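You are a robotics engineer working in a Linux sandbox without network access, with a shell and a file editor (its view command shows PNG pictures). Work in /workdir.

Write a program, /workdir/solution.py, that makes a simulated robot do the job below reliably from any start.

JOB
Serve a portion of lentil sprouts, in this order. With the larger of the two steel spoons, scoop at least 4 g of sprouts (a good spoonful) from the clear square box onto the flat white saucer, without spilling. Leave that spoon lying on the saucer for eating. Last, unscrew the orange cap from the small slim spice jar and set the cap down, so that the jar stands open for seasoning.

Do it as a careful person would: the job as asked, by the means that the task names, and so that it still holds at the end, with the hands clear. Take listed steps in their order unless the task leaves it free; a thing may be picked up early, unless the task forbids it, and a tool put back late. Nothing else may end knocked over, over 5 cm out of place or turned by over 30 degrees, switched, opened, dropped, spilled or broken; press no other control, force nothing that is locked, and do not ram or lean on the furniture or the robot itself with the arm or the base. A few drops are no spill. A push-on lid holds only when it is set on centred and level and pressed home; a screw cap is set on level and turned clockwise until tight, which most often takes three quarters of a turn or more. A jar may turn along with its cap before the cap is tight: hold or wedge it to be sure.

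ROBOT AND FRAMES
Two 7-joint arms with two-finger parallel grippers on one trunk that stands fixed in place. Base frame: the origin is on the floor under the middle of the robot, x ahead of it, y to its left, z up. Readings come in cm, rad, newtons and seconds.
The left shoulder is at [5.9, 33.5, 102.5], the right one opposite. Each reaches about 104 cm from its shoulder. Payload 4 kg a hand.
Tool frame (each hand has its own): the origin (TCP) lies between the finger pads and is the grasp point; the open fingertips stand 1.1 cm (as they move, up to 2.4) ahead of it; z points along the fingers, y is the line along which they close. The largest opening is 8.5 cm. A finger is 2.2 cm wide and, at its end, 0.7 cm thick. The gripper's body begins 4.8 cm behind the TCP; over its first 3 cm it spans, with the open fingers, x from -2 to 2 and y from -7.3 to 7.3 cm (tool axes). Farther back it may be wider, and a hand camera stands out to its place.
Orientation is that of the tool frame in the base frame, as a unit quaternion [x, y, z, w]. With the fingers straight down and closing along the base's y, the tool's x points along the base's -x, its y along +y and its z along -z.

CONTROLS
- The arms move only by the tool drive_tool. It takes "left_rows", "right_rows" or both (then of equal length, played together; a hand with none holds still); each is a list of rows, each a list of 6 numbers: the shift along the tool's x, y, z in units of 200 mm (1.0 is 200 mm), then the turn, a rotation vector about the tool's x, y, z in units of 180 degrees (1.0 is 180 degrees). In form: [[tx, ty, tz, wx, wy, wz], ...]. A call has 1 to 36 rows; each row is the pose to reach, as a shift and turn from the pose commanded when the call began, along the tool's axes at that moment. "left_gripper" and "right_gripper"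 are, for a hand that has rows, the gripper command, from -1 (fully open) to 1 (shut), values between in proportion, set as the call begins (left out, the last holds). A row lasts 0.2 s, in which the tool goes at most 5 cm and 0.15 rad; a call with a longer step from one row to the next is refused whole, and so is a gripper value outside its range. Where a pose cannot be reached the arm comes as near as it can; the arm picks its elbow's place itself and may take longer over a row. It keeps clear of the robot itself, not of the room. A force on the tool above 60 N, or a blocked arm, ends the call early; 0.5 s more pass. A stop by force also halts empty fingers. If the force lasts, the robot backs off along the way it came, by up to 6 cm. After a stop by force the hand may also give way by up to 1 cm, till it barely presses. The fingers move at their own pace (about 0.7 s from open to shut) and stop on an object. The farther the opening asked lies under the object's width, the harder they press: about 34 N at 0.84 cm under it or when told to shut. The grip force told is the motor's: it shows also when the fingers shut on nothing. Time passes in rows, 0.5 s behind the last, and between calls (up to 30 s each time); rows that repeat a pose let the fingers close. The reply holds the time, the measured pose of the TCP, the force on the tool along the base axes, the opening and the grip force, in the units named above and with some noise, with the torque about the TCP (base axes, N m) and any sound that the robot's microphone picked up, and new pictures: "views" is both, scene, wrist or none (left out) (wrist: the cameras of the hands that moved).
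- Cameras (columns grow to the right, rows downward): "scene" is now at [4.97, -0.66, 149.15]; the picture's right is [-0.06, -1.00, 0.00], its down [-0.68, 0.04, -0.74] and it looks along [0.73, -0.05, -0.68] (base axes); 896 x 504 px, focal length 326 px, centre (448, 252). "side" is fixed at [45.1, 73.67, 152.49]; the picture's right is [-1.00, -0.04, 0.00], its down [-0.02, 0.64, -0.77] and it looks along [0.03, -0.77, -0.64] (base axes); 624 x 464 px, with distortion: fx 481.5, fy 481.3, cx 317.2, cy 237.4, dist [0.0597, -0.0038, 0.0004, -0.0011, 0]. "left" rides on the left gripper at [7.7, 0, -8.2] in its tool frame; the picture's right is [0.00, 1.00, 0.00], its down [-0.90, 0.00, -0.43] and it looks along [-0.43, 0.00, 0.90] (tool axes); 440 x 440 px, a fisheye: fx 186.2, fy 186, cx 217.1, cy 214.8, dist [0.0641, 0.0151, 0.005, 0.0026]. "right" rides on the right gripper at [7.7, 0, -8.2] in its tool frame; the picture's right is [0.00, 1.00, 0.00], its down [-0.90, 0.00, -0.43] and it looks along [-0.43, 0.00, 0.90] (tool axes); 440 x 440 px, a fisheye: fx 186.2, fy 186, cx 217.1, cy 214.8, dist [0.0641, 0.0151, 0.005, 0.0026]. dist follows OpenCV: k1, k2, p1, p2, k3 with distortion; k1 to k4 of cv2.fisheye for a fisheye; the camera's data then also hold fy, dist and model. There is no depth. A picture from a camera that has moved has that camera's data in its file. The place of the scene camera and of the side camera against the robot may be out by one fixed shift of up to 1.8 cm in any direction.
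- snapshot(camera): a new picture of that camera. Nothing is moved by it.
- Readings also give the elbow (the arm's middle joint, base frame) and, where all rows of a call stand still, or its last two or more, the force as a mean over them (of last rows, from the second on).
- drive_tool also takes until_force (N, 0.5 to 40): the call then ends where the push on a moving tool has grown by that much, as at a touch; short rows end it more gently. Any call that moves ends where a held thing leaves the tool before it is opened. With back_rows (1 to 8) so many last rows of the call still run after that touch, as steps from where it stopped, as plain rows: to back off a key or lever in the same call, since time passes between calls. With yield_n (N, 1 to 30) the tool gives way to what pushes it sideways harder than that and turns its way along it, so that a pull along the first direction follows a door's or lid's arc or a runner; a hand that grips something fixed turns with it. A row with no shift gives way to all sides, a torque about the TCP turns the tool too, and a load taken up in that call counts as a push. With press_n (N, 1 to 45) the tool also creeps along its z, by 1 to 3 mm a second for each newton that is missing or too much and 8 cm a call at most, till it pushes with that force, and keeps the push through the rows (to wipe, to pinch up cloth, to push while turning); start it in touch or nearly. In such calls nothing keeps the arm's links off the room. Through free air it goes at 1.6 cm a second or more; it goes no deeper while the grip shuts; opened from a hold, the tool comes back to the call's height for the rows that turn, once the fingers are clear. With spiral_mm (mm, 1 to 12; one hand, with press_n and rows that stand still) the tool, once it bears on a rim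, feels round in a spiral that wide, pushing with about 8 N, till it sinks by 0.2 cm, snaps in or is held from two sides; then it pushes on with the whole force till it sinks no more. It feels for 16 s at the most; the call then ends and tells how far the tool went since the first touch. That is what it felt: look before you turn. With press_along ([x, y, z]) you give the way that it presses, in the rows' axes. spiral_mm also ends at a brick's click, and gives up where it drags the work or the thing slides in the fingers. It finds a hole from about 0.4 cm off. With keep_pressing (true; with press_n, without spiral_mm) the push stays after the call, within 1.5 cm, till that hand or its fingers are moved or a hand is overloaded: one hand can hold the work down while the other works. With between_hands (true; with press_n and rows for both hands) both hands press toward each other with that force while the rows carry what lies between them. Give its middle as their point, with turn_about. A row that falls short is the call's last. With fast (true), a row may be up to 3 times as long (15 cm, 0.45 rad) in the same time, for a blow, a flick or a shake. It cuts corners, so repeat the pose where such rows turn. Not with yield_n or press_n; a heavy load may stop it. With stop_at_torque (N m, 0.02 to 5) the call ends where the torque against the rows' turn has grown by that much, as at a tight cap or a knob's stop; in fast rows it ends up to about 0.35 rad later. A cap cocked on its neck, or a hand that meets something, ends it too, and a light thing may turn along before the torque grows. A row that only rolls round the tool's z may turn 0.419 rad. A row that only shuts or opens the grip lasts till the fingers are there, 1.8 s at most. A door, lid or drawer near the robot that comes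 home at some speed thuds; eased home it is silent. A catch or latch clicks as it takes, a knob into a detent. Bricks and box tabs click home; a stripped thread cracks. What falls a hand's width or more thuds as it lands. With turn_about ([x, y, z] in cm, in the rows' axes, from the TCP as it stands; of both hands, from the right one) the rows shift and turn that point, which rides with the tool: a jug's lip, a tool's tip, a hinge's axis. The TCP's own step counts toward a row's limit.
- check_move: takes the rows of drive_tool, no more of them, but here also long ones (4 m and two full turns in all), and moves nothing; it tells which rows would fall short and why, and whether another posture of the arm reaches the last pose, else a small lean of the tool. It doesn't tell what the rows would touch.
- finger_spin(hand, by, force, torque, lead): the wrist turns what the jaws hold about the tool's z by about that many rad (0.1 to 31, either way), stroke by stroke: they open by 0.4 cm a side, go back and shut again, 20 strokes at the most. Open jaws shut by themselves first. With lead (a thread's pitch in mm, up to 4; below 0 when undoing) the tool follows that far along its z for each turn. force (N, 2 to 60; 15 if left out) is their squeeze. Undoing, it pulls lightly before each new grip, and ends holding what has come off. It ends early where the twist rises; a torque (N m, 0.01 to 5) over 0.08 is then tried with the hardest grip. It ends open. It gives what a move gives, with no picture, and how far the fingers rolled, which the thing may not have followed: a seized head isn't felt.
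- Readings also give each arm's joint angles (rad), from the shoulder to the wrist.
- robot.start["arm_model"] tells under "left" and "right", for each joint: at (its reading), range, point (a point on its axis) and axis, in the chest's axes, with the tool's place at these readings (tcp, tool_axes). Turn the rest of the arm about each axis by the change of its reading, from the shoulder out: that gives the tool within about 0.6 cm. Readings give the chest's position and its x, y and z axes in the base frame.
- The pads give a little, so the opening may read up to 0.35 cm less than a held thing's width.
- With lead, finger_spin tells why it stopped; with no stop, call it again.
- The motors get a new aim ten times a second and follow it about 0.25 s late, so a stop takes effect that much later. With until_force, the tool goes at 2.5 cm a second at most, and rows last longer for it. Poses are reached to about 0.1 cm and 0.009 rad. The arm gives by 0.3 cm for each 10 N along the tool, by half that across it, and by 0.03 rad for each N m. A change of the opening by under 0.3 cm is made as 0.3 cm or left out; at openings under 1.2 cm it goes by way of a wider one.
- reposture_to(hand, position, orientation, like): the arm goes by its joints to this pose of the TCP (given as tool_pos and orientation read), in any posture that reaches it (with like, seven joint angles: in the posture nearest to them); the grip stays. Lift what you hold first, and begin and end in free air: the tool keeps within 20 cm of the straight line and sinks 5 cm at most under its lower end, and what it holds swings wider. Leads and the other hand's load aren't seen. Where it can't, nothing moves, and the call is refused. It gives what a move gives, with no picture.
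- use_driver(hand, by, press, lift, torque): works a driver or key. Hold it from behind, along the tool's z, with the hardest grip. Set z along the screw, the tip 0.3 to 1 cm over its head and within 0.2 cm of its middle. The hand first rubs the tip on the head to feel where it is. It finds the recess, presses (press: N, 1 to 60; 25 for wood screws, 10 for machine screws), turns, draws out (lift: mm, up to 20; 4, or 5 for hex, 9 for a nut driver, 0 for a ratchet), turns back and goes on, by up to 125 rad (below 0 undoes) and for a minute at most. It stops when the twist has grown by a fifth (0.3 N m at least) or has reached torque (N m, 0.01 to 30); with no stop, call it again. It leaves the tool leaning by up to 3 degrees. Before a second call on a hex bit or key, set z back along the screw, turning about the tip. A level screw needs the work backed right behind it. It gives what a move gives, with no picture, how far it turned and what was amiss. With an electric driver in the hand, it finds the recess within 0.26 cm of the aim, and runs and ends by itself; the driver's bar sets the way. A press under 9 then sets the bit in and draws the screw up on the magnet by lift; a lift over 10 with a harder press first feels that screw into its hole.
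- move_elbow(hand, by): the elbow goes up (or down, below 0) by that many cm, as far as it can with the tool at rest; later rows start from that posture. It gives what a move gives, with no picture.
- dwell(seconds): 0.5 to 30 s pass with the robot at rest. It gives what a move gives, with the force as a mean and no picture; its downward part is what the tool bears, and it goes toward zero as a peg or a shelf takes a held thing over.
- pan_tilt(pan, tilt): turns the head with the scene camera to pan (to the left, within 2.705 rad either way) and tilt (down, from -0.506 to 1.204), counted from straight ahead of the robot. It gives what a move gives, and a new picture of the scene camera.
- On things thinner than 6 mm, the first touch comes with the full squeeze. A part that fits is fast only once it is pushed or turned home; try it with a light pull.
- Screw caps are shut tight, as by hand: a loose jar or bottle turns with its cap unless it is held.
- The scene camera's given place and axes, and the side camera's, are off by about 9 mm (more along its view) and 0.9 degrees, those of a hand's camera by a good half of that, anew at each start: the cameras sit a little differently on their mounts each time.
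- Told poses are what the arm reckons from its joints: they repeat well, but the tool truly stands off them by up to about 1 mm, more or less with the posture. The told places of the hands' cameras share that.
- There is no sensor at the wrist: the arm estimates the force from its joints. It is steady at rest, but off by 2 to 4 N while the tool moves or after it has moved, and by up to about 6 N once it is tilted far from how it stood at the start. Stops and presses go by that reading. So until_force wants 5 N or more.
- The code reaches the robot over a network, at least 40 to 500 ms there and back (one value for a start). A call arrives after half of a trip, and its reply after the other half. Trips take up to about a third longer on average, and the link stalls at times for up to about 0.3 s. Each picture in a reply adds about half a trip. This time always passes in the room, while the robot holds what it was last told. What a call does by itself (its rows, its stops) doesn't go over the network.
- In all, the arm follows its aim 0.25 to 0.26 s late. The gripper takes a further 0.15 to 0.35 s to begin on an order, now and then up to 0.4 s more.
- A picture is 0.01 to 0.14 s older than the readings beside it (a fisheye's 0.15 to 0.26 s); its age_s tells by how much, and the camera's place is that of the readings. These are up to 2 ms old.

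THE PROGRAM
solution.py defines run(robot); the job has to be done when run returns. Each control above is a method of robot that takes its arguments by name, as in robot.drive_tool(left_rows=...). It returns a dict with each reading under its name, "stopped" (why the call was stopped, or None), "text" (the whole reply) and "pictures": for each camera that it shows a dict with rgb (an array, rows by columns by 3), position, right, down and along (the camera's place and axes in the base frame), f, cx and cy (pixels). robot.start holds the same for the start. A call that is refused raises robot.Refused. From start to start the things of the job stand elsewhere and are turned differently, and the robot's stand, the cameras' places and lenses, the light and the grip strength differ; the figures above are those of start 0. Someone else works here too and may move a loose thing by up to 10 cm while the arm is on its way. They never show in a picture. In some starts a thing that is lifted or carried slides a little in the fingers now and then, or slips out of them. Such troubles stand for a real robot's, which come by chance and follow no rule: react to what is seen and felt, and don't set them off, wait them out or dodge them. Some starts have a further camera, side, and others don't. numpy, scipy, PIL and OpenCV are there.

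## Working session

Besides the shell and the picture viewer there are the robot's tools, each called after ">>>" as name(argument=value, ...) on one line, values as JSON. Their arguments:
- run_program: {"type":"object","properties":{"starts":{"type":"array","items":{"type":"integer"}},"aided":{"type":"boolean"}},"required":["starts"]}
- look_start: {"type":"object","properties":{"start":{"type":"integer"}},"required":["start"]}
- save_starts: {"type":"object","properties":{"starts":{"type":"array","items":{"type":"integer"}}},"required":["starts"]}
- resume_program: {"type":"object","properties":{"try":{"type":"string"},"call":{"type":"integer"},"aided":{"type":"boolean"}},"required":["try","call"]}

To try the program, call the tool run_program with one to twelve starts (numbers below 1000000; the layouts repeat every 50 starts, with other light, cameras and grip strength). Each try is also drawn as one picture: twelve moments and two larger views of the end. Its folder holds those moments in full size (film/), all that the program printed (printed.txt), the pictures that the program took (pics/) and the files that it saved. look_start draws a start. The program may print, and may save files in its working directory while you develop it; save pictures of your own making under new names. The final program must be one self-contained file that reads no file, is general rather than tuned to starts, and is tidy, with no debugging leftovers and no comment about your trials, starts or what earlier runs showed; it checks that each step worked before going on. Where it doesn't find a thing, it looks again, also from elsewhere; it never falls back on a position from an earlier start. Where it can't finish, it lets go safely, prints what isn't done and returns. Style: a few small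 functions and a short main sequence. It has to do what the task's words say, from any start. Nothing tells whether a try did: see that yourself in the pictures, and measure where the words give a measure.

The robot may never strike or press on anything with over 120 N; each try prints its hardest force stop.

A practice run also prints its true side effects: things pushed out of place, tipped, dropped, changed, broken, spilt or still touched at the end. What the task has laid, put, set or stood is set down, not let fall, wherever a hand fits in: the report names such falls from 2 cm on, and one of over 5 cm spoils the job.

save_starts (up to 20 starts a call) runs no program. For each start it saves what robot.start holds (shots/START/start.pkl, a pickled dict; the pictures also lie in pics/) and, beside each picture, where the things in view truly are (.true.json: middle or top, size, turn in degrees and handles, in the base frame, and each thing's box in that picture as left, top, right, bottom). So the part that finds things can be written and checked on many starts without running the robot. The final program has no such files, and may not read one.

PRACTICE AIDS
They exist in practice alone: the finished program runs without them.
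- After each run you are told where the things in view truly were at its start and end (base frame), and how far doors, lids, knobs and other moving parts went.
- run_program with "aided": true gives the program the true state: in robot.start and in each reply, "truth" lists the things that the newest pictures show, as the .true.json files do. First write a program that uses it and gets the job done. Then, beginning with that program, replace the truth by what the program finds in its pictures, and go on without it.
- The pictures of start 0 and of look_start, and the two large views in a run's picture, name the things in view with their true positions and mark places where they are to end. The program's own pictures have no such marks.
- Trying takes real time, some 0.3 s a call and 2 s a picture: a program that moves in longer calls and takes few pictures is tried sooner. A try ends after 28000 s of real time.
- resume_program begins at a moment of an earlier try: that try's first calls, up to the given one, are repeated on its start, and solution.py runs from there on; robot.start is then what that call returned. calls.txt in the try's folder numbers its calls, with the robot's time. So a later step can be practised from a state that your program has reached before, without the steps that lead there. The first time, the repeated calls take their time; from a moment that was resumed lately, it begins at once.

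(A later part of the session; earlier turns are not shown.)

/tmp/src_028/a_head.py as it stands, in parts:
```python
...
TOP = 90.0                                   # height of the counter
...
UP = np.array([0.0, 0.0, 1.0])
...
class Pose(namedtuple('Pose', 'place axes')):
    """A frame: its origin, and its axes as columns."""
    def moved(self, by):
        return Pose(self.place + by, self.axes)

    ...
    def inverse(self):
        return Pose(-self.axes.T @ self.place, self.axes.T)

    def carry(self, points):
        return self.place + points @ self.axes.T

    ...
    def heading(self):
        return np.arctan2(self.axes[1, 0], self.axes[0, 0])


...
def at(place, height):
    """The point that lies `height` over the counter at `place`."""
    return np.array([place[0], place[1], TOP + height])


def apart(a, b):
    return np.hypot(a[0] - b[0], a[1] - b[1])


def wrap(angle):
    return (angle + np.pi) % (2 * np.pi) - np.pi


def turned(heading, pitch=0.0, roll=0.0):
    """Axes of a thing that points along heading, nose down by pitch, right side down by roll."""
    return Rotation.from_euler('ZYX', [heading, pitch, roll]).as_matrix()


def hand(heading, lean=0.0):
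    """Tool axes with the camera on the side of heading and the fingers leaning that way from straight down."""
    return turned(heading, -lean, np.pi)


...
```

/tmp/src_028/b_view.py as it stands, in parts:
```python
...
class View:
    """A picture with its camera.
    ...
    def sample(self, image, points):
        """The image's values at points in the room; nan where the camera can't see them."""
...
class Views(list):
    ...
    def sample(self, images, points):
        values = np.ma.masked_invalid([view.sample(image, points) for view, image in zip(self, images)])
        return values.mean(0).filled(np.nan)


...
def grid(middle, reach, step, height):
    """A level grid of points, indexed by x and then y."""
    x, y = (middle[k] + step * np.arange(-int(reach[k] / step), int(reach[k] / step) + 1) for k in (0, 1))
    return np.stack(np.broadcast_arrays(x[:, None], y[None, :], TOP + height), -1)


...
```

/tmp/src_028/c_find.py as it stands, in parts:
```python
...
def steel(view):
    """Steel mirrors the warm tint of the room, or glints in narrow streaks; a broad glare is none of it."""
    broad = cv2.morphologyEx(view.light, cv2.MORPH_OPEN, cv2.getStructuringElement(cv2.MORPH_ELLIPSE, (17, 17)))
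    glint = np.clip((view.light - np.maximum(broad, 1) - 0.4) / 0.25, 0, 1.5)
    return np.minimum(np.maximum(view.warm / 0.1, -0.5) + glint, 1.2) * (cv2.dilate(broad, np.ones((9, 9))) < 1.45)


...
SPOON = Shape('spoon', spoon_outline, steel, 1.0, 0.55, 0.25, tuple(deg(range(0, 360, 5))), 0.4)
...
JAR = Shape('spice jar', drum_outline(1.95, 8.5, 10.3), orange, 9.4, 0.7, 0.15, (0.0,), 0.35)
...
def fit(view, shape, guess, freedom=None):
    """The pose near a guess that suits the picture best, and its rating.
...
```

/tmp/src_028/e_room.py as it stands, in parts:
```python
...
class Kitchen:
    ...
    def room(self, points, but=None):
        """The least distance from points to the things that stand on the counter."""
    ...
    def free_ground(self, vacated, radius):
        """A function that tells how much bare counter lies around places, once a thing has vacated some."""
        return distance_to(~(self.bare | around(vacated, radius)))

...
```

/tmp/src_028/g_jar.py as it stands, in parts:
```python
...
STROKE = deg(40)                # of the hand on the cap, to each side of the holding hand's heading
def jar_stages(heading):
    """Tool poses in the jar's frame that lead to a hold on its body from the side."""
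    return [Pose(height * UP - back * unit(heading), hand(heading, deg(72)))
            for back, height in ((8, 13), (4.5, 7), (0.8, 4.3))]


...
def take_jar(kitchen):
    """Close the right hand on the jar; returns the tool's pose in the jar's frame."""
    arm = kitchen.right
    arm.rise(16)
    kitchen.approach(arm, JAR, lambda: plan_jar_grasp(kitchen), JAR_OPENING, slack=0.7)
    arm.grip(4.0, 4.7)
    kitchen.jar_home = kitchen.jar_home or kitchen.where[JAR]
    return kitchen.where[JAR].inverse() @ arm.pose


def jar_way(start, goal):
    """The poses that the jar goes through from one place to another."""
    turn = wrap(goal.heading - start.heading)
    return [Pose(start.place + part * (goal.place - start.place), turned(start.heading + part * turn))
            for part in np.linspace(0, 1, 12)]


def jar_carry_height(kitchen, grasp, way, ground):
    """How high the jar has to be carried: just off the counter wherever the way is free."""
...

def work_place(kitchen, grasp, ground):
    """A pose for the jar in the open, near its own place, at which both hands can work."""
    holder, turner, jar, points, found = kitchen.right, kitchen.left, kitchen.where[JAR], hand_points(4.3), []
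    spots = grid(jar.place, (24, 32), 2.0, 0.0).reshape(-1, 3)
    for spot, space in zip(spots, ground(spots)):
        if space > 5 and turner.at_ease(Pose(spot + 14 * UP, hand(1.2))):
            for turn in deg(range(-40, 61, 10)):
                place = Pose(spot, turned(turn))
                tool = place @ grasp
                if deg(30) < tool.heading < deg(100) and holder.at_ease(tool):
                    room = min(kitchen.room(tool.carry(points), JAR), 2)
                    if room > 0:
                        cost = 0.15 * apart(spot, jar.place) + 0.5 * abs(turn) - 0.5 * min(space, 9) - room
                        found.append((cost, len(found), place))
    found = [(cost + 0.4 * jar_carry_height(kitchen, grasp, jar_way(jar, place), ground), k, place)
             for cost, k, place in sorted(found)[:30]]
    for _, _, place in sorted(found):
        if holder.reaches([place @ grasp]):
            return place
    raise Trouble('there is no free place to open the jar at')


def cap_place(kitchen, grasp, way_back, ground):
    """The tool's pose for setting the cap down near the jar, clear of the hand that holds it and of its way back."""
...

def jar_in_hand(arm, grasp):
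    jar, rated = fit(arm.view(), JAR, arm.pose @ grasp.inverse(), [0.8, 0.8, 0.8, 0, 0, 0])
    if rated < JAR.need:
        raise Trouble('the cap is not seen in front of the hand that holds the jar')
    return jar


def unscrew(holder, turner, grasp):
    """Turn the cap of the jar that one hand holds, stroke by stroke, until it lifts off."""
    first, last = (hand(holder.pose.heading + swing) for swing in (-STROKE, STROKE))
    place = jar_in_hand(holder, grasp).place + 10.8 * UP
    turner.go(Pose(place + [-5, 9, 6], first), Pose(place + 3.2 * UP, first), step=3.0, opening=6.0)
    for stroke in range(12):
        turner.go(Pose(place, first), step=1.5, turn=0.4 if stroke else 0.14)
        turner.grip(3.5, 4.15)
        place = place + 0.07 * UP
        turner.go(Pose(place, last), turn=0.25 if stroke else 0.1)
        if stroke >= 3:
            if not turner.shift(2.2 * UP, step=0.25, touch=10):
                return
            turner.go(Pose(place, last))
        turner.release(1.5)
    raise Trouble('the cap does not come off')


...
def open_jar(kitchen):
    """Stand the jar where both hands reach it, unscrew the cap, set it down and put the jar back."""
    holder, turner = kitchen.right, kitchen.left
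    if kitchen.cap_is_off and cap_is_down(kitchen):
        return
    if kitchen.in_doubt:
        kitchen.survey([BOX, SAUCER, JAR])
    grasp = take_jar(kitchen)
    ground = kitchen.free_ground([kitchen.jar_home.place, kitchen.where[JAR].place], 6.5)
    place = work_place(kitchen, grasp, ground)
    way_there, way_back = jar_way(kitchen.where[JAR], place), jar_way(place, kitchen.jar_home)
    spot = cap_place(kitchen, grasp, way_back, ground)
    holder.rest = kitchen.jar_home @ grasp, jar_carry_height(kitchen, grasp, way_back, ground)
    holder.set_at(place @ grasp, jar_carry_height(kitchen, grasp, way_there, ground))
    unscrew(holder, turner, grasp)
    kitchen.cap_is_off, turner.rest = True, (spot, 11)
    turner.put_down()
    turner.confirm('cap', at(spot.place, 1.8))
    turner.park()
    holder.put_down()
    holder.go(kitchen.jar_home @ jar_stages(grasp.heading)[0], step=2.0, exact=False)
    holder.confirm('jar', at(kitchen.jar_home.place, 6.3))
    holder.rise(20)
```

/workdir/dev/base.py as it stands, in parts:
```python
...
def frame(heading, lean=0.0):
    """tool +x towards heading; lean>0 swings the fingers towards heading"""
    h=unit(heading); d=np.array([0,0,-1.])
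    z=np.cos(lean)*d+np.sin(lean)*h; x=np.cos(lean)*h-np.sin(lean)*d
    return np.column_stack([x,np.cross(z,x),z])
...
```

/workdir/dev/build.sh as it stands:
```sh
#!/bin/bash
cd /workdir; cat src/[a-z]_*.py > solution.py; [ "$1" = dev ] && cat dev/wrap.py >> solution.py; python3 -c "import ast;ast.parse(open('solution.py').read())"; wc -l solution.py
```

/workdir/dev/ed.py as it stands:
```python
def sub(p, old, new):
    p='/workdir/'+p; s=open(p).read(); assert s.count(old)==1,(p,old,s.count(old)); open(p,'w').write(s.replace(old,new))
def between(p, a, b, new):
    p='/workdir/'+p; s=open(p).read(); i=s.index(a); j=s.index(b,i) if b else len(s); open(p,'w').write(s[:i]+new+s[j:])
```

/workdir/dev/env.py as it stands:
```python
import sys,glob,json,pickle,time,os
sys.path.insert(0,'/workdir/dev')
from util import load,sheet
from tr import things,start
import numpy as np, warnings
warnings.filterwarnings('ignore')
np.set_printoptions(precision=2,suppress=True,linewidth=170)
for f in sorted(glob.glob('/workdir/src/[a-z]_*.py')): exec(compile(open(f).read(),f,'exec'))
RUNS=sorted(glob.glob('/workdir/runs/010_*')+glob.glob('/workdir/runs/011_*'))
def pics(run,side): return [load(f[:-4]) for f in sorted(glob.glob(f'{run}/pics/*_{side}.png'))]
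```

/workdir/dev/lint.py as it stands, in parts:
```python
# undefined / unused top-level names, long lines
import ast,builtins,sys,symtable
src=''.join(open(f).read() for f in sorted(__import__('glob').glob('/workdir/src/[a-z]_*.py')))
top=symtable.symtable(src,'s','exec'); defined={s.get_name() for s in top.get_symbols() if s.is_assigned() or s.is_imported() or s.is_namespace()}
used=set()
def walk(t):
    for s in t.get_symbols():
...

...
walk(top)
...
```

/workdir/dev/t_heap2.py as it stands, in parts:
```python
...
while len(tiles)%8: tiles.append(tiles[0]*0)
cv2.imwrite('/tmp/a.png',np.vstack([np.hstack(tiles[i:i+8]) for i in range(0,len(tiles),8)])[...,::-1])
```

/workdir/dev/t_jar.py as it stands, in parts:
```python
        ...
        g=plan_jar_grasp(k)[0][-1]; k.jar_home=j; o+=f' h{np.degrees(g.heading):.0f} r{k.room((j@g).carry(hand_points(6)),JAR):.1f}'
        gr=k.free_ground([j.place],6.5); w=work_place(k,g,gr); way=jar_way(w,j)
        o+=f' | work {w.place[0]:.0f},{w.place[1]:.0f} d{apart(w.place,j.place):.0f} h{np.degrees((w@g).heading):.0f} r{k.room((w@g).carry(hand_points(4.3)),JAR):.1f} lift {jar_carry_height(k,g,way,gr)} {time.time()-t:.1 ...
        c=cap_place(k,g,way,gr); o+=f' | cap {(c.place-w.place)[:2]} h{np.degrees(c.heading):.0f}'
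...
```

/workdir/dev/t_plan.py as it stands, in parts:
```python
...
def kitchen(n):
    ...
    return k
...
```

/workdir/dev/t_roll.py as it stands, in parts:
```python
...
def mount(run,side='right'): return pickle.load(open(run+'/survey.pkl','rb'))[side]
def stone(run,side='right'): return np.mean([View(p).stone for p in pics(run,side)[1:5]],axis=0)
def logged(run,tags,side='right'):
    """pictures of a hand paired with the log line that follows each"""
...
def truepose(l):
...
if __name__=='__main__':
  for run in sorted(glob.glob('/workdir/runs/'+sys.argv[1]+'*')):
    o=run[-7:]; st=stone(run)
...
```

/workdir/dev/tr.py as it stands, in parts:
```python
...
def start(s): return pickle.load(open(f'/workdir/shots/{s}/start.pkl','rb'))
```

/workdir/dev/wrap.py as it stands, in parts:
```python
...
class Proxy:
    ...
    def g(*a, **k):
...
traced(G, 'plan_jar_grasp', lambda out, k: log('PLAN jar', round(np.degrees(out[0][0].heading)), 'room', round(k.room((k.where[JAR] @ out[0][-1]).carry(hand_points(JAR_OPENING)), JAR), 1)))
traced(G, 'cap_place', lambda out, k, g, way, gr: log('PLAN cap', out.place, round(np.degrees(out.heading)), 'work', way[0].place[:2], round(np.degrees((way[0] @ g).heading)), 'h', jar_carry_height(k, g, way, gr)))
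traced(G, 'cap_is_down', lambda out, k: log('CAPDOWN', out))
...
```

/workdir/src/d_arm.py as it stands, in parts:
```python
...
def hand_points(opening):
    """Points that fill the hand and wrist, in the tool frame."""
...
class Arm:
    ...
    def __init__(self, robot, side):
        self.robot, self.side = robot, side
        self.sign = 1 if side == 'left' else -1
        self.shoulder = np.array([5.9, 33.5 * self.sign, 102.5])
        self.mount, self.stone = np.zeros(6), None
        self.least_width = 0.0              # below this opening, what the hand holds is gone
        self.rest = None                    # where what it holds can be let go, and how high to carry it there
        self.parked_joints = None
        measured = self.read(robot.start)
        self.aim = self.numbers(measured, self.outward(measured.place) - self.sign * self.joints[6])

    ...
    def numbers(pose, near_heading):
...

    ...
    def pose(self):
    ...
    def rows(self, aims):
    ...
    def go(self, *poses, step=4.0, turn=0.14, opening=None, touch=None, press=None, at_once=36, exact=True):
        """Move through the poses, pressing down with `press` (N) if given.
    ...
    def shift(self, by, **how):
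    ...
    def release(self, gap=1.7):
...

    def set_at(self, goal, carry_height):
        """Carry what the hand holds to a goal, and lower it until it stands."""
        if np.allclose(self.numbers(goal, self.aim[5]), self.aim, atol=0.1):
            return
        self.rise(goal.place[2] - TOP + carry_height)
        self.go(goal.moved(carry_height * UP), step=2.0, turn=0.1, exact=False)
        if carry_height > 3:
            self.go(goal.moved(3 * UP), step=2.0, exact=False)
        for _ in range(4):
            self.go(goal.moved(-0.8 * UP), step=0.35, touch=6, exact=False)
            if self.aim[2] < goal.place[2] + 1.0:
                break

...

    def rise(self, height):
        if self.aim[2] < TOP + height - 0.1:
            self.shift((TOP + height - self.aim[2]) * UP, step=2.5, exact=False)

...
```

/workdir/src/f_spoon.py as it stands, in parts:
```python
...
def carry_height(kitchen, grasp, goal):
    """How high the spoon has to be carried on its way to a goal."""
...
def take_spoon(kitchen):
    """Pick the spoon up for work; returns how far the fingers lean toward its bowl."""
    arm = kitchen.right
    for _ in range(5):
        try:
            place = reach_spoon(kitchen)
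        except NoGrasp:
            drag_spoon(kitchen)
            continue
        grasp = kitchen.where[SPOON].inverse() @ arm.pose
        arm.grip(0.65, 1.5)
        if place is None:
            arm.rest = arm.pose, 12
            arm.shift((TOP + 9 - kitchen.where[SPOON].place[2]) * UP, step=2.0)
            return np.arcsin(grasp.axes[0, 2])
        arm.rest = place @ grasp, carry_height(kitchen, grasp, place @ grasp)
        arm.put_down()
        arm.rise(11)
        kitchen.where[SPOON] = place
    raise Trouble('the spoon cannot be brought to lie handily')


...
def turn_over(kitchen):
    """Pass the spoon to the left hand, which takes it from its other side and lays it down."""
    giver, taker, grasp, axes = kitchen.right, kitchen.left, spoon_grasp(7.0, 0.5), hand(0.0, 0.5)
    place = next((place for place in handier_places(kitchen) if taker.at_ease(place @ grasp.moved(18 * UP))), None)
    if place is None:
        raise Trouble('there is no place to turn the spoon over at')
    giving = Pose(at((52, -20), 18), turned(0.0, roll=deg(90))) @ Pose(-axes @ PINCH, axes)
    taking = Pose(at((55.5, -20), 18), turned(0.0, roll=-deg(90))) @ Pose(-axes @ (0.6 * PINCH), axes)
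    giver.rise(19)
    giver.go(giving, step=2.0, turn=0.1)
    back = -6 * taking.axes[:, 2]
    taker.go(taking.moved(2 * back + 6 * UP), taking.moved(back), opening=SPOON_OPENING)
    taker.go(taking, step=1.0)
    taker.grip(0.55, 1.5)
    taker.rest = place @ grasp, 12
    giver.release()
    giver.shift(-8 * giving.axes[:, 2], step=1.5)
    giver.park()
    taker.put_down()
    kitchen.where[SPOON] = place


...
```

```bash
cd /workdir/dev; timeout 550 python3 t_jar.py | cut -c1-110
```

```text
 0 jar 74,-0 h70 r2.1 | work 68,22 d23 h100 r1.1 lift 4 0.1s | cap [-2. 12.] h60 0.3s
 1 jar 69,-5 h65 r5.5 | work 63,5 d12 h95 r3.4 lift 1 0.1s | cap [-4. 10.] h120 0.3s
 2 jar 74,19 h78 r5.0 | work 68,19 d6 h88 r4.0 lift 1 0.2s | cap [-8.  8.] h90 0.4s
 3 jar 79,-1 h64 r7.0 | work 67,15 d20 h94 r4.0 lift 1 0.1s | cap [-8.  8.] h90 0.3s
 4 jar 66,-8 h102 r1.4 | work 66,12 d20 h92 r2.1 lift 4 0.1s | cap [-4. 10.] h120 0.3s
 5 jar 72,-6 h62 r6.9 | work 64,6 d14 h92 r0.9 lift 1 0.1s | cap [ 4. 10.] h60 0.2s
 6 jar 59,37 h101 r1.0 | work 61,37 d2 h91 r1.5 lift 1 0.2s | cap [-10.   6.] h120 0.4s
 7 jar 66,32 h87 r2.4 | work 66,32 d0 h87 r2.4 lift 1 0.2s | cap [-8.  8.] h90 0.4s
 8 jar 72,13 h75 r9.4 | work 68,15 d4 h75 r6.1 lift 1 0.2s | cap [-18.   0.] h60 0.3s
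 9 jar 71,-2 h66 r5.4 | work 65,8 d12 h96 r2.9 lift 1 0.1s | cap [-4. 10.] h120 0.3s
10 jar 79,23 h78 r7.6 | work 69,23 d10 h88 r3.4 lift 1 0.2s | cap [-8.  8.] h90 0.4s
11 jar 74,-2 h93 r1.4 | work 70,26 d28 h93 r0.9 lift 4 0.1s | cap [-8.  8.] h90 0.3s
12 jar 67,14 h90 r2.2 | work 67,14 d0 h90 r2.4 lift 1 0.2s | cap [-8.  8.] h120 0.4s
13 jar 63,18 h86 r2.3 | work 63,18 d0 h86 r2.6 lift 1 0.2s | cap [ 0. 12.] h60 0.4s
14 jar 83,15 h72 r12.4 | work 69,21 d15 h92 r4.7 lift 1 0.2s | cap [-8.  8.] h90 0.4s
15 jar 72,2 h68 r7.9 | work 64,6 d9 h88 r1.9 lift 1 0.2s | cap [-4. 10.] h120 0.3s
16 jar 66,17 h80 r4.7 | work 66,17 d0 h80 r4.9 lift 1 0.3s | cap [-8.  8.] h90 0.4s
17 jar 64,24 h92 r4.0 | work 64,24 d0 h92 r4.2 lift 1 0.3s | cap [-8.  8.] h90 0.5s
18 jar 83,20 h70 r4.7 | work 69,30 d17 h90 r1.1 lift 1 0.1s | cap [-10.   6.] h120 0.3s
19 jar 72,-2 h66 r4.7 | work 52,-10 d22 h76 r4.4 lift 1 0.1s | cap [14. 24.] h60 0.2s
20 jar 75,13 h74 r2.9 | work 69,23 d12 h94 r1.6 lift 1 0.2s | cap [-8.  8.] h90 0.4s
21 jar 74,24 h80 r4.0 | work 68,24 d6 h90 r3.4 lift 1 0.2s | cap [-10.   6.] h120 0.4s
22 jar 73,-2 h93 r1.2 | work 69,26 d28 h93 r1.1 lift 4 0.1s | cap [-10.   6.] h120 0.3s
23 jar 61,34 h11 r0.4 | work 57,42 d9 h31 r2.2 lift 1 0.2s | cap [-6. 10.] h90 0.4s
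24 jar 74,2 h68 r7.9 | work 64,6 d11 h88 r3.4 lift 1 0.2s | cap [-4. 10.] h120 0.3s
25 jar 85,11 h69 r5.9 | work 69,39 d32 h79 r2.1 lift 1 0.1s | cap [-10.   6.] h120 0.3s
26 jar 85,18 h65 r4.0 | work 69,34 d23 h85 r0.8 lift 1 0.1s | cap [-10.   6.] h120 0.3s
27 jar 70,14 h92 r1.0 | work 68,22 d8 h92 r0.2 lift 1 0.2s | cap [-8.  8.] h90 0.4s
28 jar 61,11 h111 r-0.8 | work 67,13 d6 h91 r2.9 lift 1 0.1s | cap [ 2. 12.] h60 0.2s
29 jar 72,12 h75 r9.6 | work 68,14 d4 h75 r6.1 lift 1 0.2s | cap [-4. 10.] h120 0.4s
30 jar 70,23 h81 r4.0 | work 68,23 d2 h81 r2.0 lift 1 0.2s | cap [-4. 12.] h60 0.4s
31 jar 72,11 h74 r7.1 | work 66,11 d6 h84 r3.4 lift 1 0.2s | cap [-10.   6.] h120 0.4s
32 jar 81,20 h76 r5.0 | work 69,26 d13 h96 r1.3 lift 1 0.2s | cap [-8.  8.] h90 0.4s
33 jar 66,3 h79 r2.4 | work 64,7 d4 h89 r2.1 lift 1 0.2s | cap [-4. 10.] h60 0.4s
34 jar 74,33 h76 r3.8 | work 70,31 d4 h86 r5.2 lift 1 0.2s | cap [-14.   6.] h60 0.3s
35 jar 64,2 h91 r2.4 | work 64,8 d6 h91 r2.3 lift 1 0.2s | cap [-4. 10.] h120 0.3s
36 jar 68,17 h79 r4.9 | work 66,17 d2 h79 r3.0 lift 1 0.3s | cap [-4. 10.] h120 0.4s
37 jar 78,7 h69 r8.2 | work 68,15 d13 h99 r2.1 lift 1 0.2s | cap [-4. 10.] h120 0.3s
38 jar 74,21 h79 r4.2 | work 70,25 d6 h89 r4.6 lift 1 0.2s | cap [-10.   6.] h120 0.5s
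39 jar 72,24 h89 r1.8 | work 70,26 d3 h89 r1.1 lift 1 0.2s | cap [-12.   6.] h90 0.4s
```

```bash
cd /workdir/dev && python3 - <<'E'
from ed import *
f='src/g_jar.py'
between(f,'def jar_way(start, goal):','def work_place','''def jar_way(kitchen, grasp, start, goal, ground):
    """A height to carry the jar at, and the poses that it goes through: the lowest way that is free, bowed or not."""
    points, parts, line = grasp.carry(hand_points(4.3)), np.linspace(0, 1, 12), goal.place - start.place
    headings = start.heading + parts * wrap(goal.heading - start.heading)
    aside = np.outer(np.sin(np.pi * parts), np.cross(line, UP) / max(np.linalg.norm(line), 10))
    straight = start.place + np.outer(parts, line)
    for height, bow in itertools.product((1, 4, 7), (0, 2, -2, 4, -4, 6, -6)):
        places = straight + bow * aside
        if ground(np.vstack([places, places + 4.5 * np.sign(bow) * aside])).min() > 3:
            way = list(map(Pose, places, map(turned, headings)))
            rooms = [kitchen.room(jar.carry(points) + height * UP, JAR) for jar in way]
            if min(rooms) > min(rooms[0], rooms[-1], 1.0) - 0.3:
                return height, way
    return 11, list(map(Pose, straight, map(turned, headings)))


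''')
sub(f,'''    found = [(cost + 0.4 * jar_carry_height(kitchen, grasp, jar_way(jar, place), ground), k, place)
             for cost, k, place in sorted(found)[:30]]
''','''    found = [(cost + jar_way(kitchen, grasp, jar, place, ground)[0], k, place) for cost, k, place in sorted(found)[:30]]
''')
sub(f,'''    way_there, way_back = jar_way(kitchen.where[JAR], place), jar_way(place, kitchen.jar_home)
    spot = cap_place(kitchen, grasp, way_back, ground)
    holder.rest = kitchen.jar_home @ grasp, jar_carry_height(kitchen, grasp, way_back, ground)
    holder.set_at(place @ grasp, jar_carry_height(kitchen, grasp, way_there, ground))
    unscrew(holder, turner, grasp)
    kitchen.cap_is_off, turner.rest = True, (spot, 11)
''','''    height_there, way_there = jar_way(kitchen, grasp, kitchen.where[JAR], place, ground)
    height_back, way_back = jar_way(kitchen, grasp, place, kitchen.jar_home, ground)
    spot = cap_place(kitchen, grasp, way_back, ground)
    holder.set_down(height_there, *[jar @ grasp for jar in way_there])
    unscrew(holder, turner, grasp)
    kitchen.cap_is_off = True
    turner.rest, holder.rest = (11, spot), (height_back, *[jar @ grasp for jar in way_back])
''')
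f='src/d_arm.py'
between(f,'    def set_at(self, goal, carry_height):','    def rise(self','''    def set_down(self, height, *way):
        """Carry what the hand holds at a height over some poses, and lower it at the last until it stands."""
        goal = way[-1]
        if np.allclose(self.numbers(goal, self.aim[5]), self.aim, atol=0.1):
            return
        self.rise(goal.place[2] - TOP + height)
        self.go(*[pose.moved(height * UP) for pose in way], step=2.0, turn=0.1, exact=False)
        if height > 4:
            self.go(goal.moved(3 * UP), step=2.0, exact=False)
        for _ in range(3):
            self.go(goal.moved(-0.8 * UP), step=0.35, touch=6, exact=False)
            if self.aim[2] < goal.place[2] + 1.0:
                break

    def put_down(self):
        """Set what the hand holds at its resting place, and let go."""
        self.set_down(*self.rest)
        self.release()
        self.shift(4 * UP, step=1.5, exact=False)

''')
sub(f,"# where what it holds can be let go, and how high to carry it there","# a height and a way to the place where what it holds can be let go")
f='src/f_spoon.py'
sub(f,"arm.rest = arm.pose, 12","arm.rest = 12, arm.pose")
sub(f,"arm.rest = place @ grasp, carry_height(kitchen, grasp, place @ grasp)","arm.rest = carry_height(kitchen, grasp, place @ grasp), place @ grasp")
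sub(f,"taker.rest = place @ grasp, 12","taker.rest = 12, place @ grasp")
sub('dev/t_jar.py',"way=jar_way(w,j)","h,way=jar_way(k,g,w,j,gr); bow=max(np.linalg.norm(np.cross(p.place-j.place,w.place-j.place)) for p in way)/max(apart(w.place,j.place),1)")
sub('dev/t_jar.py',"lift {jar_carry_height(k,g,way,gr)}","lift {h}/{jar_way(k,g,j,w,gr)[0]} bow {bow:.0f}")
sub('dev/wrap.py',"'h', jar_carry_height(k, g, way, gr))","'h', jar_way(k, g, way[0], way[-1], gr)[0], 'mid', way[6].place[:2])")
E
grep -n "\.rest\b" ../src/*.py ../dev/{drop,flip}.py; python3 lint.py; timeout 550 python3 t_jar.py | cut -c1-110 | grep -v "lift 1/1 bow 0"
```

```text
../src/d_arm.py:21:        self.rest = None                    # a height and a way to the place where what it holds can be let go
../src/d_arm.py:143:        self.least_width, self.rest = 0.0, None
../src/d_arm.py:162:        self.set_down(*self.rest)
../src/d_arm.py:185:        if self.rest is not None and self.width > 0.15:
../src/e_room.py:49:        idle = [arm for arm in (self.right, self.left) if arm.rest is None]
../src/e_room.py:103:                arm.go(self.where[shape] @ stage, step=2.0 if k or arm.rest else 4.0, opening=opening)
../src/f_spoon.py:158:            arm.rest = 12, arm.pose
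../src/f_spoon.py:161:        arm.rest = carry_height(kitchen, grasp, place @ grasp), place @ grasp
../src/f_spoon.py:240:    taker.rest = 12, place @ grasp
../src/g_jar.py:146:    turner.rest, holder.rest = (11, spot), (height_back, *[jar @ grasp for jar in way_back])
../dev/drop.py:19:    DROPPED.append(1); arm.least_width, arm.rest = 0.0, None
undefined set()
unused {'spoon_press'}
unused methods []
long []
 0 jar 74,-0 h70 r2.1 | work 68,22 d23 h100 r1.1 lift 1/1 bow 4 0.2s | cap [-2. 12.] h60 0.4s
 4 jar 66,-8 h102 r1.4 | work 66,12 d20 h92 r2.1 lift 1/1 bow 2 0.1s | cap [-4. 10.] h120 0.3s
11 jar 74,-2 h93 r1.4 | work 70,26 d28 h93 r0.9 lift 1/1 bow 2 0.2s | cap [-8.  8.] h90 0.4s
22 jar 73,-2 h93 r1.2 | work 69,26 d28 h93 r1.1 lift 1/1 bow 2 0.1s | cap [-10.   6.] h120 0.3s
25 jar 85,11 h69 r5.9 | work 69,35 d29 h79 r1.5 lift 1/1 bow 2 0.2s | cap [-10.   6.] h120 0.3s
27 jar 70,14 h92 r1.0 | work 68,28 d14 h92 r1.7 lift 1/1 bow 2 0.2s | cap [-10.   6.] h120 0.5s
```

```bash
cd /workdir/dev && python3 - <<'E'
from ed import *
f='src/g_jar.py'
sub(f,'''returns the tool's pose in the jar's frame."""''','''returns the jar's pose, which is given the hand's heading."""''')
sub(f,'''    kitchen.jar_home = kitchen.jar_home or kitchen.where[JAR]
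    return kitchen.where[JAR].inverse() @ arm.pose
''','''    return Pose(kitchen.where[JAR].place, turned(arm.pose.heading))
''')
sub(f,"def work_place(kitchen, grasp, ground):","def work_place(kitchen, grasp, jar, ground):")
sub(f,"holder, turner, jar, points, found = kitchen.right, kitchen.left, kitchen.where[JAR], hand_points(4.3), []","holder, turner, points, found = kitchen.right, kitchen.left, hand_points(4.3), []")
sub(f,"place = Pose(spot, turned(turn))","place = Pose(spot, turned(jar.heading + turn))")
sub(f,'''def jar_in_hand(arm, grasp):
''','''def jar_in_hand(arm, grasp):
    """The pose of the jar as the hand that holds it sees it."""
''')
sub(f,"def unscrew(holder, turner, grasp):","def unscrew(turner, jar):")
sub(f,'''    first, last = (hand(holder.pose.heading + swing) for swing in (-STROKE, STROKE))
    place = jar_in_hand(holder, grasp).place + 10.8 * UP
''','''    first, last = (hand(jar.heading + swing) for swing in (-STROKE, STROKE))
    place = jar.place + 10.8 * UP
''')
between(f,"    grasp = take_jar(kitchen)","    turner.put_down()\n    turner.confirm",'''    jar = take_jar(kitchen)
    home = kitchen.jar_home = kitchen.jar_home or jar
    grasp, ground = jar.inverse() @ holder.pose, kitchen.free_ground([home.place, jar.place], 6.5)
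    place = work_place(kitchen, grasp, jar, ground)
    height_there, way_there = jar_way(kitchen, grasp, jar, place, ground)
    height_back, way_back = jar_way(kitchen, grasp, place, home, ground)
    spot = cap_place(kitchen, grasp, way_back, ground)
    holder.set_down(height_there, *[pose @ grasp for pose in way_there])
    jar = jar_in_hand(holder, grasp)
    holder.rest = height_back, *[pose @ grasp for pose in way_back]
    unscrew(turner, jar)
    kitchen.cap_is_off, turner.rest = True, (11, spot)
''')
sub(f,"holder.go(kitchen.jar_home @ jar_stages(grasp.heading)[0], step=2.0, exact=False)","holder.go(home @ jar_stages(0.0)[0], step=2.0, exact=False)")
sub(f,"at(kitchen.jar_home.place, 6.3)","at(home.place, 6.3)")
sub('dev/t_jar.py',"w=work_place(k,g,gr)","jj=Pose(j.place,turned(g.heading)); g=jj.inverse()@j@g; j=jj; w=work_place(k,g,j,gr)")
E
python3 lint.py; python3 t_jar.py 0 4 11 23 | cut -c1-110; python3 t_mock.py 11 | cut -c1-100; sed -n '/^def open_jar/,$p' ../src/g_jar.py; cd ..; grep -v -e VIEW -e check -e CAL -e " go " runs/029_start184/log.txt | head -50 | cut -c1-150
```

```text
undefined set()
unused {'spoon_press'}
unused methods []
long []
 0 jar 74,-0 h70 r2.1 | work 68,22 d23 h100 r1.1 lift 1/1 bow 4 0.3s | cap [-2. 12.] h60 0.4s
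 4 jar 66,-8 h102 r1.4 | work 66,12 d20 h92 r2.1 lift 1/1 bow 2 0.1s | cap [-4. 10.] h120 0.3s
11 jar 74,-2 h93 r1.4 | work 70,26 d28 h93 r0.9 lift 1/1 bow 2 0.2s | cap [-8.  8.] h90 0.4s
23 jar 61,34 h11 r0.4 | work 57,42 d9 h31 r2.2 lift 1/1 bow 0 0.2s | cap [-6. 10.] h90 0.4s
11 0 99 179 84 [ 30.   50.  114.   -0.    0.   -0.9] [ 74.29 -10.09 110.     1.26   0.06   1.62]
def open_jar(kitchen):
    """Stand the jar where both hands reach it, unscrew the cap, set it down and put the jar back."""
    holder, turner = kitchen.right, kitchen.left
    if kitchen.cap_is_off and cap_is_down(kitchen):
        return
    if kitchen.in_doubt:
        kitchen.survey([BOX, SAUCER, JAR])
    jar = take_jar(kitchen)
    home = kitchen.jar_home = kitchen.jar_home or jar
    grasp, ground = jar.inverse() @ holder.pose, kitchen.free_ground([home.place, jar.place], 6.5)
    place = work_place(kitchen, grasp, jar, ground)
    height_there, way_there = jar_way(kitchen, grasp, jar, place, ground)
    height_back, way_back = jar_way(kitchen, grasp, place, home, ground)
    spot = cap_place(kitchen, grasp, way_back, ground)
    holder.set_down(height_there, *[pose @ grasp for pose in way_there])
    jar = jar_in_hand(holder, grasp)
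    holder.rest = height_back, *[pose @ grasp for pose in way_back]
    unscrew(turner, jar)
    kitchen.cap_is_off, turner.rest = True, (11, spot)
    turner.put_down()
    turner.confirm('cap', at(spot.place, 1.8))
    turner.park()
    holder.put_down()
    holder.go(home @ jar_stages(0.0)[0], step=2.0, exact=False)
    holder.confirm('jar', at(home.place, 6.3))
    holder.rise(20)


 27  51.2 SURVEY sprout box true [49.4, 5.6, 93.3] y-1.0 t0 err [-0.13  0.07  0.  ]
 27  51.2 SURVEY saucer true [50.3, 25.7, 90.9] y-179.0 t0 err [-0.11  0.29  0.  ]
 27  51.2 SURVEY spice jar true [74.2, 32.6, 99.4] y62.0 t0 err [-0.25  0.06  0.  ]
 27  51.2 SURVEY spoon true [57.4, -17.0, 90.9] y-92.0 t0 err [-0.05  0.22  0.  ] 0deg
 27  51.2 PLAN spoon [-10.97   0.     2.63] [ 0.48 -0.   -0.88] None
 29  77.2 LOOK spoon off inf true [57.4, -17.0, 90.9] y-92.0 t0 err [-0.05  0.22  0.  ] 0deg r0.24 n7 
 30  77.2 LOOK spoon off inf true [57.4, -17.0, 90.9] y-92.0 t0 err [-0.05  0.22  0.  ] 0deg r0.36 n7 
 32  81.4 LOOK spoon off 14.8 true [57.4, -17.0, 90.9] y-92.0 t0 err [2.61 1.37 0.  ] 151deg r0.43 n7 
 32  81.4 PLAN spoon [-10.97   0.     2.63] [ 0.48 -0.   -0.88] None
 34  89.2 LOOK spoon off inf true [57.4, -17.0, 90.9] y-92.0 t0 err [2.61 1.37 0.  ] 151deg r0.27 n7 
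 35  89.2 LOOK spoon off inf true [57.4, -17.0, 90.9] y-92.0 t0 err [2.61 1.37 0.  ] 151deg r0.27 n7 
 37  93.4 LOOK spoon off inf true [57.4, -17.0, 90.9] y-92.0 t0 err [2.61 1.37 0.  ] 151deg r0.16 n7 
 38  93.4 SEARCH spoon true [57.4, -17.0, 90.9] y-92.0 t0 err [23.34 76.24  0.  ] -56deg
 38  93.4 TROUBLE test drag
 38  93.4 TROUBLE the hand finds no way to the spoon
 71 153.0 INHAND spoon true [57.4, -17.0, 90.9] y-92.0 t0 err [-8.74 15.18  4.21] r0.20 shift [-0.49  0.1  -0.6 ]
 71 153.0 SURVEY sprout box true [49.4, 5.6, 93.3] y-1.0 t0 err [-0.1  0.   0. ]
 71 153.0 SURVEY saucer true [50.3, 25.7, 90.9] y-179.0 t0 err [-0.18  0.16  0.  ]
 71 153.0 SURVEY spice jar true [74.2, 32.6, 99.4] y62.0 t0 err [-0.28  0.05  0.  ]
 71 153.0 SURVEY spoon true [57.4, -17.0, 90.9] y-92.0 t0 err [-0.06  0.14  0.  ] 0deg
 71 153.0 PLAN spoon [-10.97   0.     2.63] [ 0.48 -0.   -0.88] None
 73 180.2 LOOK spoon off inf true [57.4, -17.0, 90.9] y-92.0 t0 err [-0.06  0.14  0.  ] 0deg r0.33 n7 
 74 180.2 LOOK spoon off inf true [57.4, -17.0, 90.9] y-92.0 t0 err [-0.06  0.14  0.  ] 0deg r0.21 n7 
 76 184.4 LOOK spoon off inf true [57.4, -17.0, 90.9] y-92.0 t0 err [-0.06  0.14  0.  ] 0deg r0.20 n7 
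 97 240.0 REPOSTURE right [-0.04 -0.07  0.53  1.62  0.04  1.59  1.48] None
 98 241.2 SEARCH spoon true [57.4, -17.0, 90.9] y-92.0 t0 err [-0.07  0.14  0.  ] 1deg
 98 241.2 PLAN spoon [-10.97   0.     2.63] [ 0.48 -0.   -0.88] None
100 255.0 LOOK spoon off inf true [57.4, -17.0, 90.9] y-92.0 t0 err [-0.07  0.14  0.  ] 1deg r0.24 n7 
101 255.0 LOOK spoon off inf true [57.4, -17.0, 90.9] y-92.0 t0 err [-0.07  0.14  0.  ] 1deg r0.21 n7 
103 259.1 LOOK spoon off inf true [57.4, -17.0, 90.9] y-92.0 t0 err [-0.07  0.14  0.  ] 1deg r0.26 n7 
123 306.0 SEARCH spoon true [57.4, -17.0, 90.9] y-92.0 t0 err [-0.06  0.16  0.  ] 1deg
123 306.0 PLAN spoon [-10.97   0.     2.63] [ 0.48 -0.   -0.88] None
125 320.7 LOOK spoon off inf true [57.4, -17.0, 90.9] y-92.0 t0 err [-0.06  0.16  0.  ] 1deg r0.27 n7 
126 320.7 LOOK spoon off inf true [57.4, -17.0, 90.9] y-92.0 t0 err [-0.06  0.16  0.  ] 1deg r0.24 n7 
128 324.8 LOOK spoon off inf true [57.4, -17.0, 90.9] y-92.0 t0 err [-0.06  0.16  0.  ] 1deg r0.20 n7 
129 324.8 SEARCH spoon true [57.4, -17.0, 90.9] y-92.0 t0 err [23.25 75.98  0.  ] -56deg
129 324.8 TROUBLE the hand finds no way to take the spoon
129 324.8 TROUBLE the hand finds no way to the spoon
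162 386.4 INHAND spoon true [57.4, -17.0, 90.9] y-92.0 t0 err [-8.82 15.23  4.16] r0.21 shift [-0.39 -0.04 -0.58]
162 386.4 SURVEY sprout box true [49.4, 5.6, 93.3] y-1.0 t0 err [-0.2   0.07  0.  ]
162 386.4 SURVEY saucer true [50.3, 25.7, 90.9] y-179.0 t0 err [-0.15  0.25  0.  ]
162 386.4 SURVEY spice jar true [74.2, 32.6, 99.4] y62.0 t0 err [-0.25  0.05  0.  ]
162 386.4 SURVEY spoon true [57.4, -17.0, 90.9] y-92.0 t0 err [0.05 1.37 0.  ] 0deg
162 386.4 PLAN spoon [-10.97   0.     2.63] [ 0.48 -0.   -0.88] None
164 412.4 LOOK spoon off 1.3 true [57.4, -17.0, 90.9] y-92.0 t0 err [-0.11  0.07  0.  ] 1deg r0.53 n8 
166 415.4 LOOK spoon off 15.7 true [57.4, -17.0, 90.9] y-92.0 t0 err [0.57 1.28 0.  ] 176deg r0.50 n7 
167 418.2 PLAN spoon [-10.97   0.     2.63] [ 0.48 -0.   -0.88] None
169 425.3 LOOK spoon off 15.4 true [57.4, -17.0, 90.9] y-92.0 t0 err [ 0.04 -0.27  0.  ] -1deg r0.46 n7 
169 425.3 PLAN spoon [-10.97   0.     2.63] [ 0.48 -0.   -0.88] None
171 433.8 LOOK spoon off 0.8 true [57.4, -17.0, 90.9] y-92.0 t0 err [-0.24  0.14  0.  ] 2deg r0.34 n7 
```

```bash
cd /workdir/dev; cat > t_low.py <<'E'
from t_roll import *
# t_low.py RUN idx... : picture, steel tint at LOOK spoon
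run='/workdir/runs/'+sys.argv[1]; st=stone(run); L=logged(run,'LOOK spoon'); rows=[]
for i in map(int,sys.argv[2:]):
    p,l=L[i]; v=View(p,mount(run),st); g,t=truepose(l); pose,r=fit(v,SPOON,g); print(l[:110],'refit %.2f'%r,st)
    G=grid((-6.5,0),(12,5),.06,1.)[::-1,::-1]; P=g.carry(G-[0,0,TOP])
    im=np.nan_to_num(v.sample(v.rgb,P)).astype(np.uint8); f=lambda x:np.repeat(np.clip(np.nan_to_num(x),0,255).astype(np.uint8)[...,None],3,2)
    rows.append(np.hstack([cv2.resize(np.ascontiguousarray(p['rgb']).astype(np.uint8),(len(im),len(im))),im,f(v.sample(steel(v),P)*140+70),f(v.sample(v.light,P)*100)]))
while len(rows)%2: rows.append(rows[0]*0)
cv2.imwrite('/tmp/a.png',np.vstack([np.hstack(rows[i:i+2]) for i in range(0,len(rows),2)])[...,::-1])
E
python3 t_low.py 029_start184 0 2 6 16
```

```text
 29  77.2 LOOK spoon off inf true [57.4, -17.0, 90.9] y-92.0 t0 err [-0.05  0.22  0.  ] 0deg r0.24 n7  refit 0.18 [135.23 128.69 120.45]
 32  81.4 LOOK spoon off 14.8 true [57.4, -17.0, 90.9] y-92.0 t0 err [2.61 1.37 0.  ] 151deg r0.43 n7  refit 0.24 [135.23 128.69 120.45]
 73 180.2 LOOK spoon off inf true [57.4, -17.0, 90.9] y-92.0 t0 err [-0.06  0.14  0.  ] 0deg r0.33 n7  refit 0.23 [135.23 128.69 120.45]
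166 415.4 LOOK spoon off 15.7 true [57.4, -17.0, 90.9] y-92.0 t0 err [0.57 1.28 0.  ] 176deg r0.50 n7  refit 0.42 [135.23 128.69 120.45]
```

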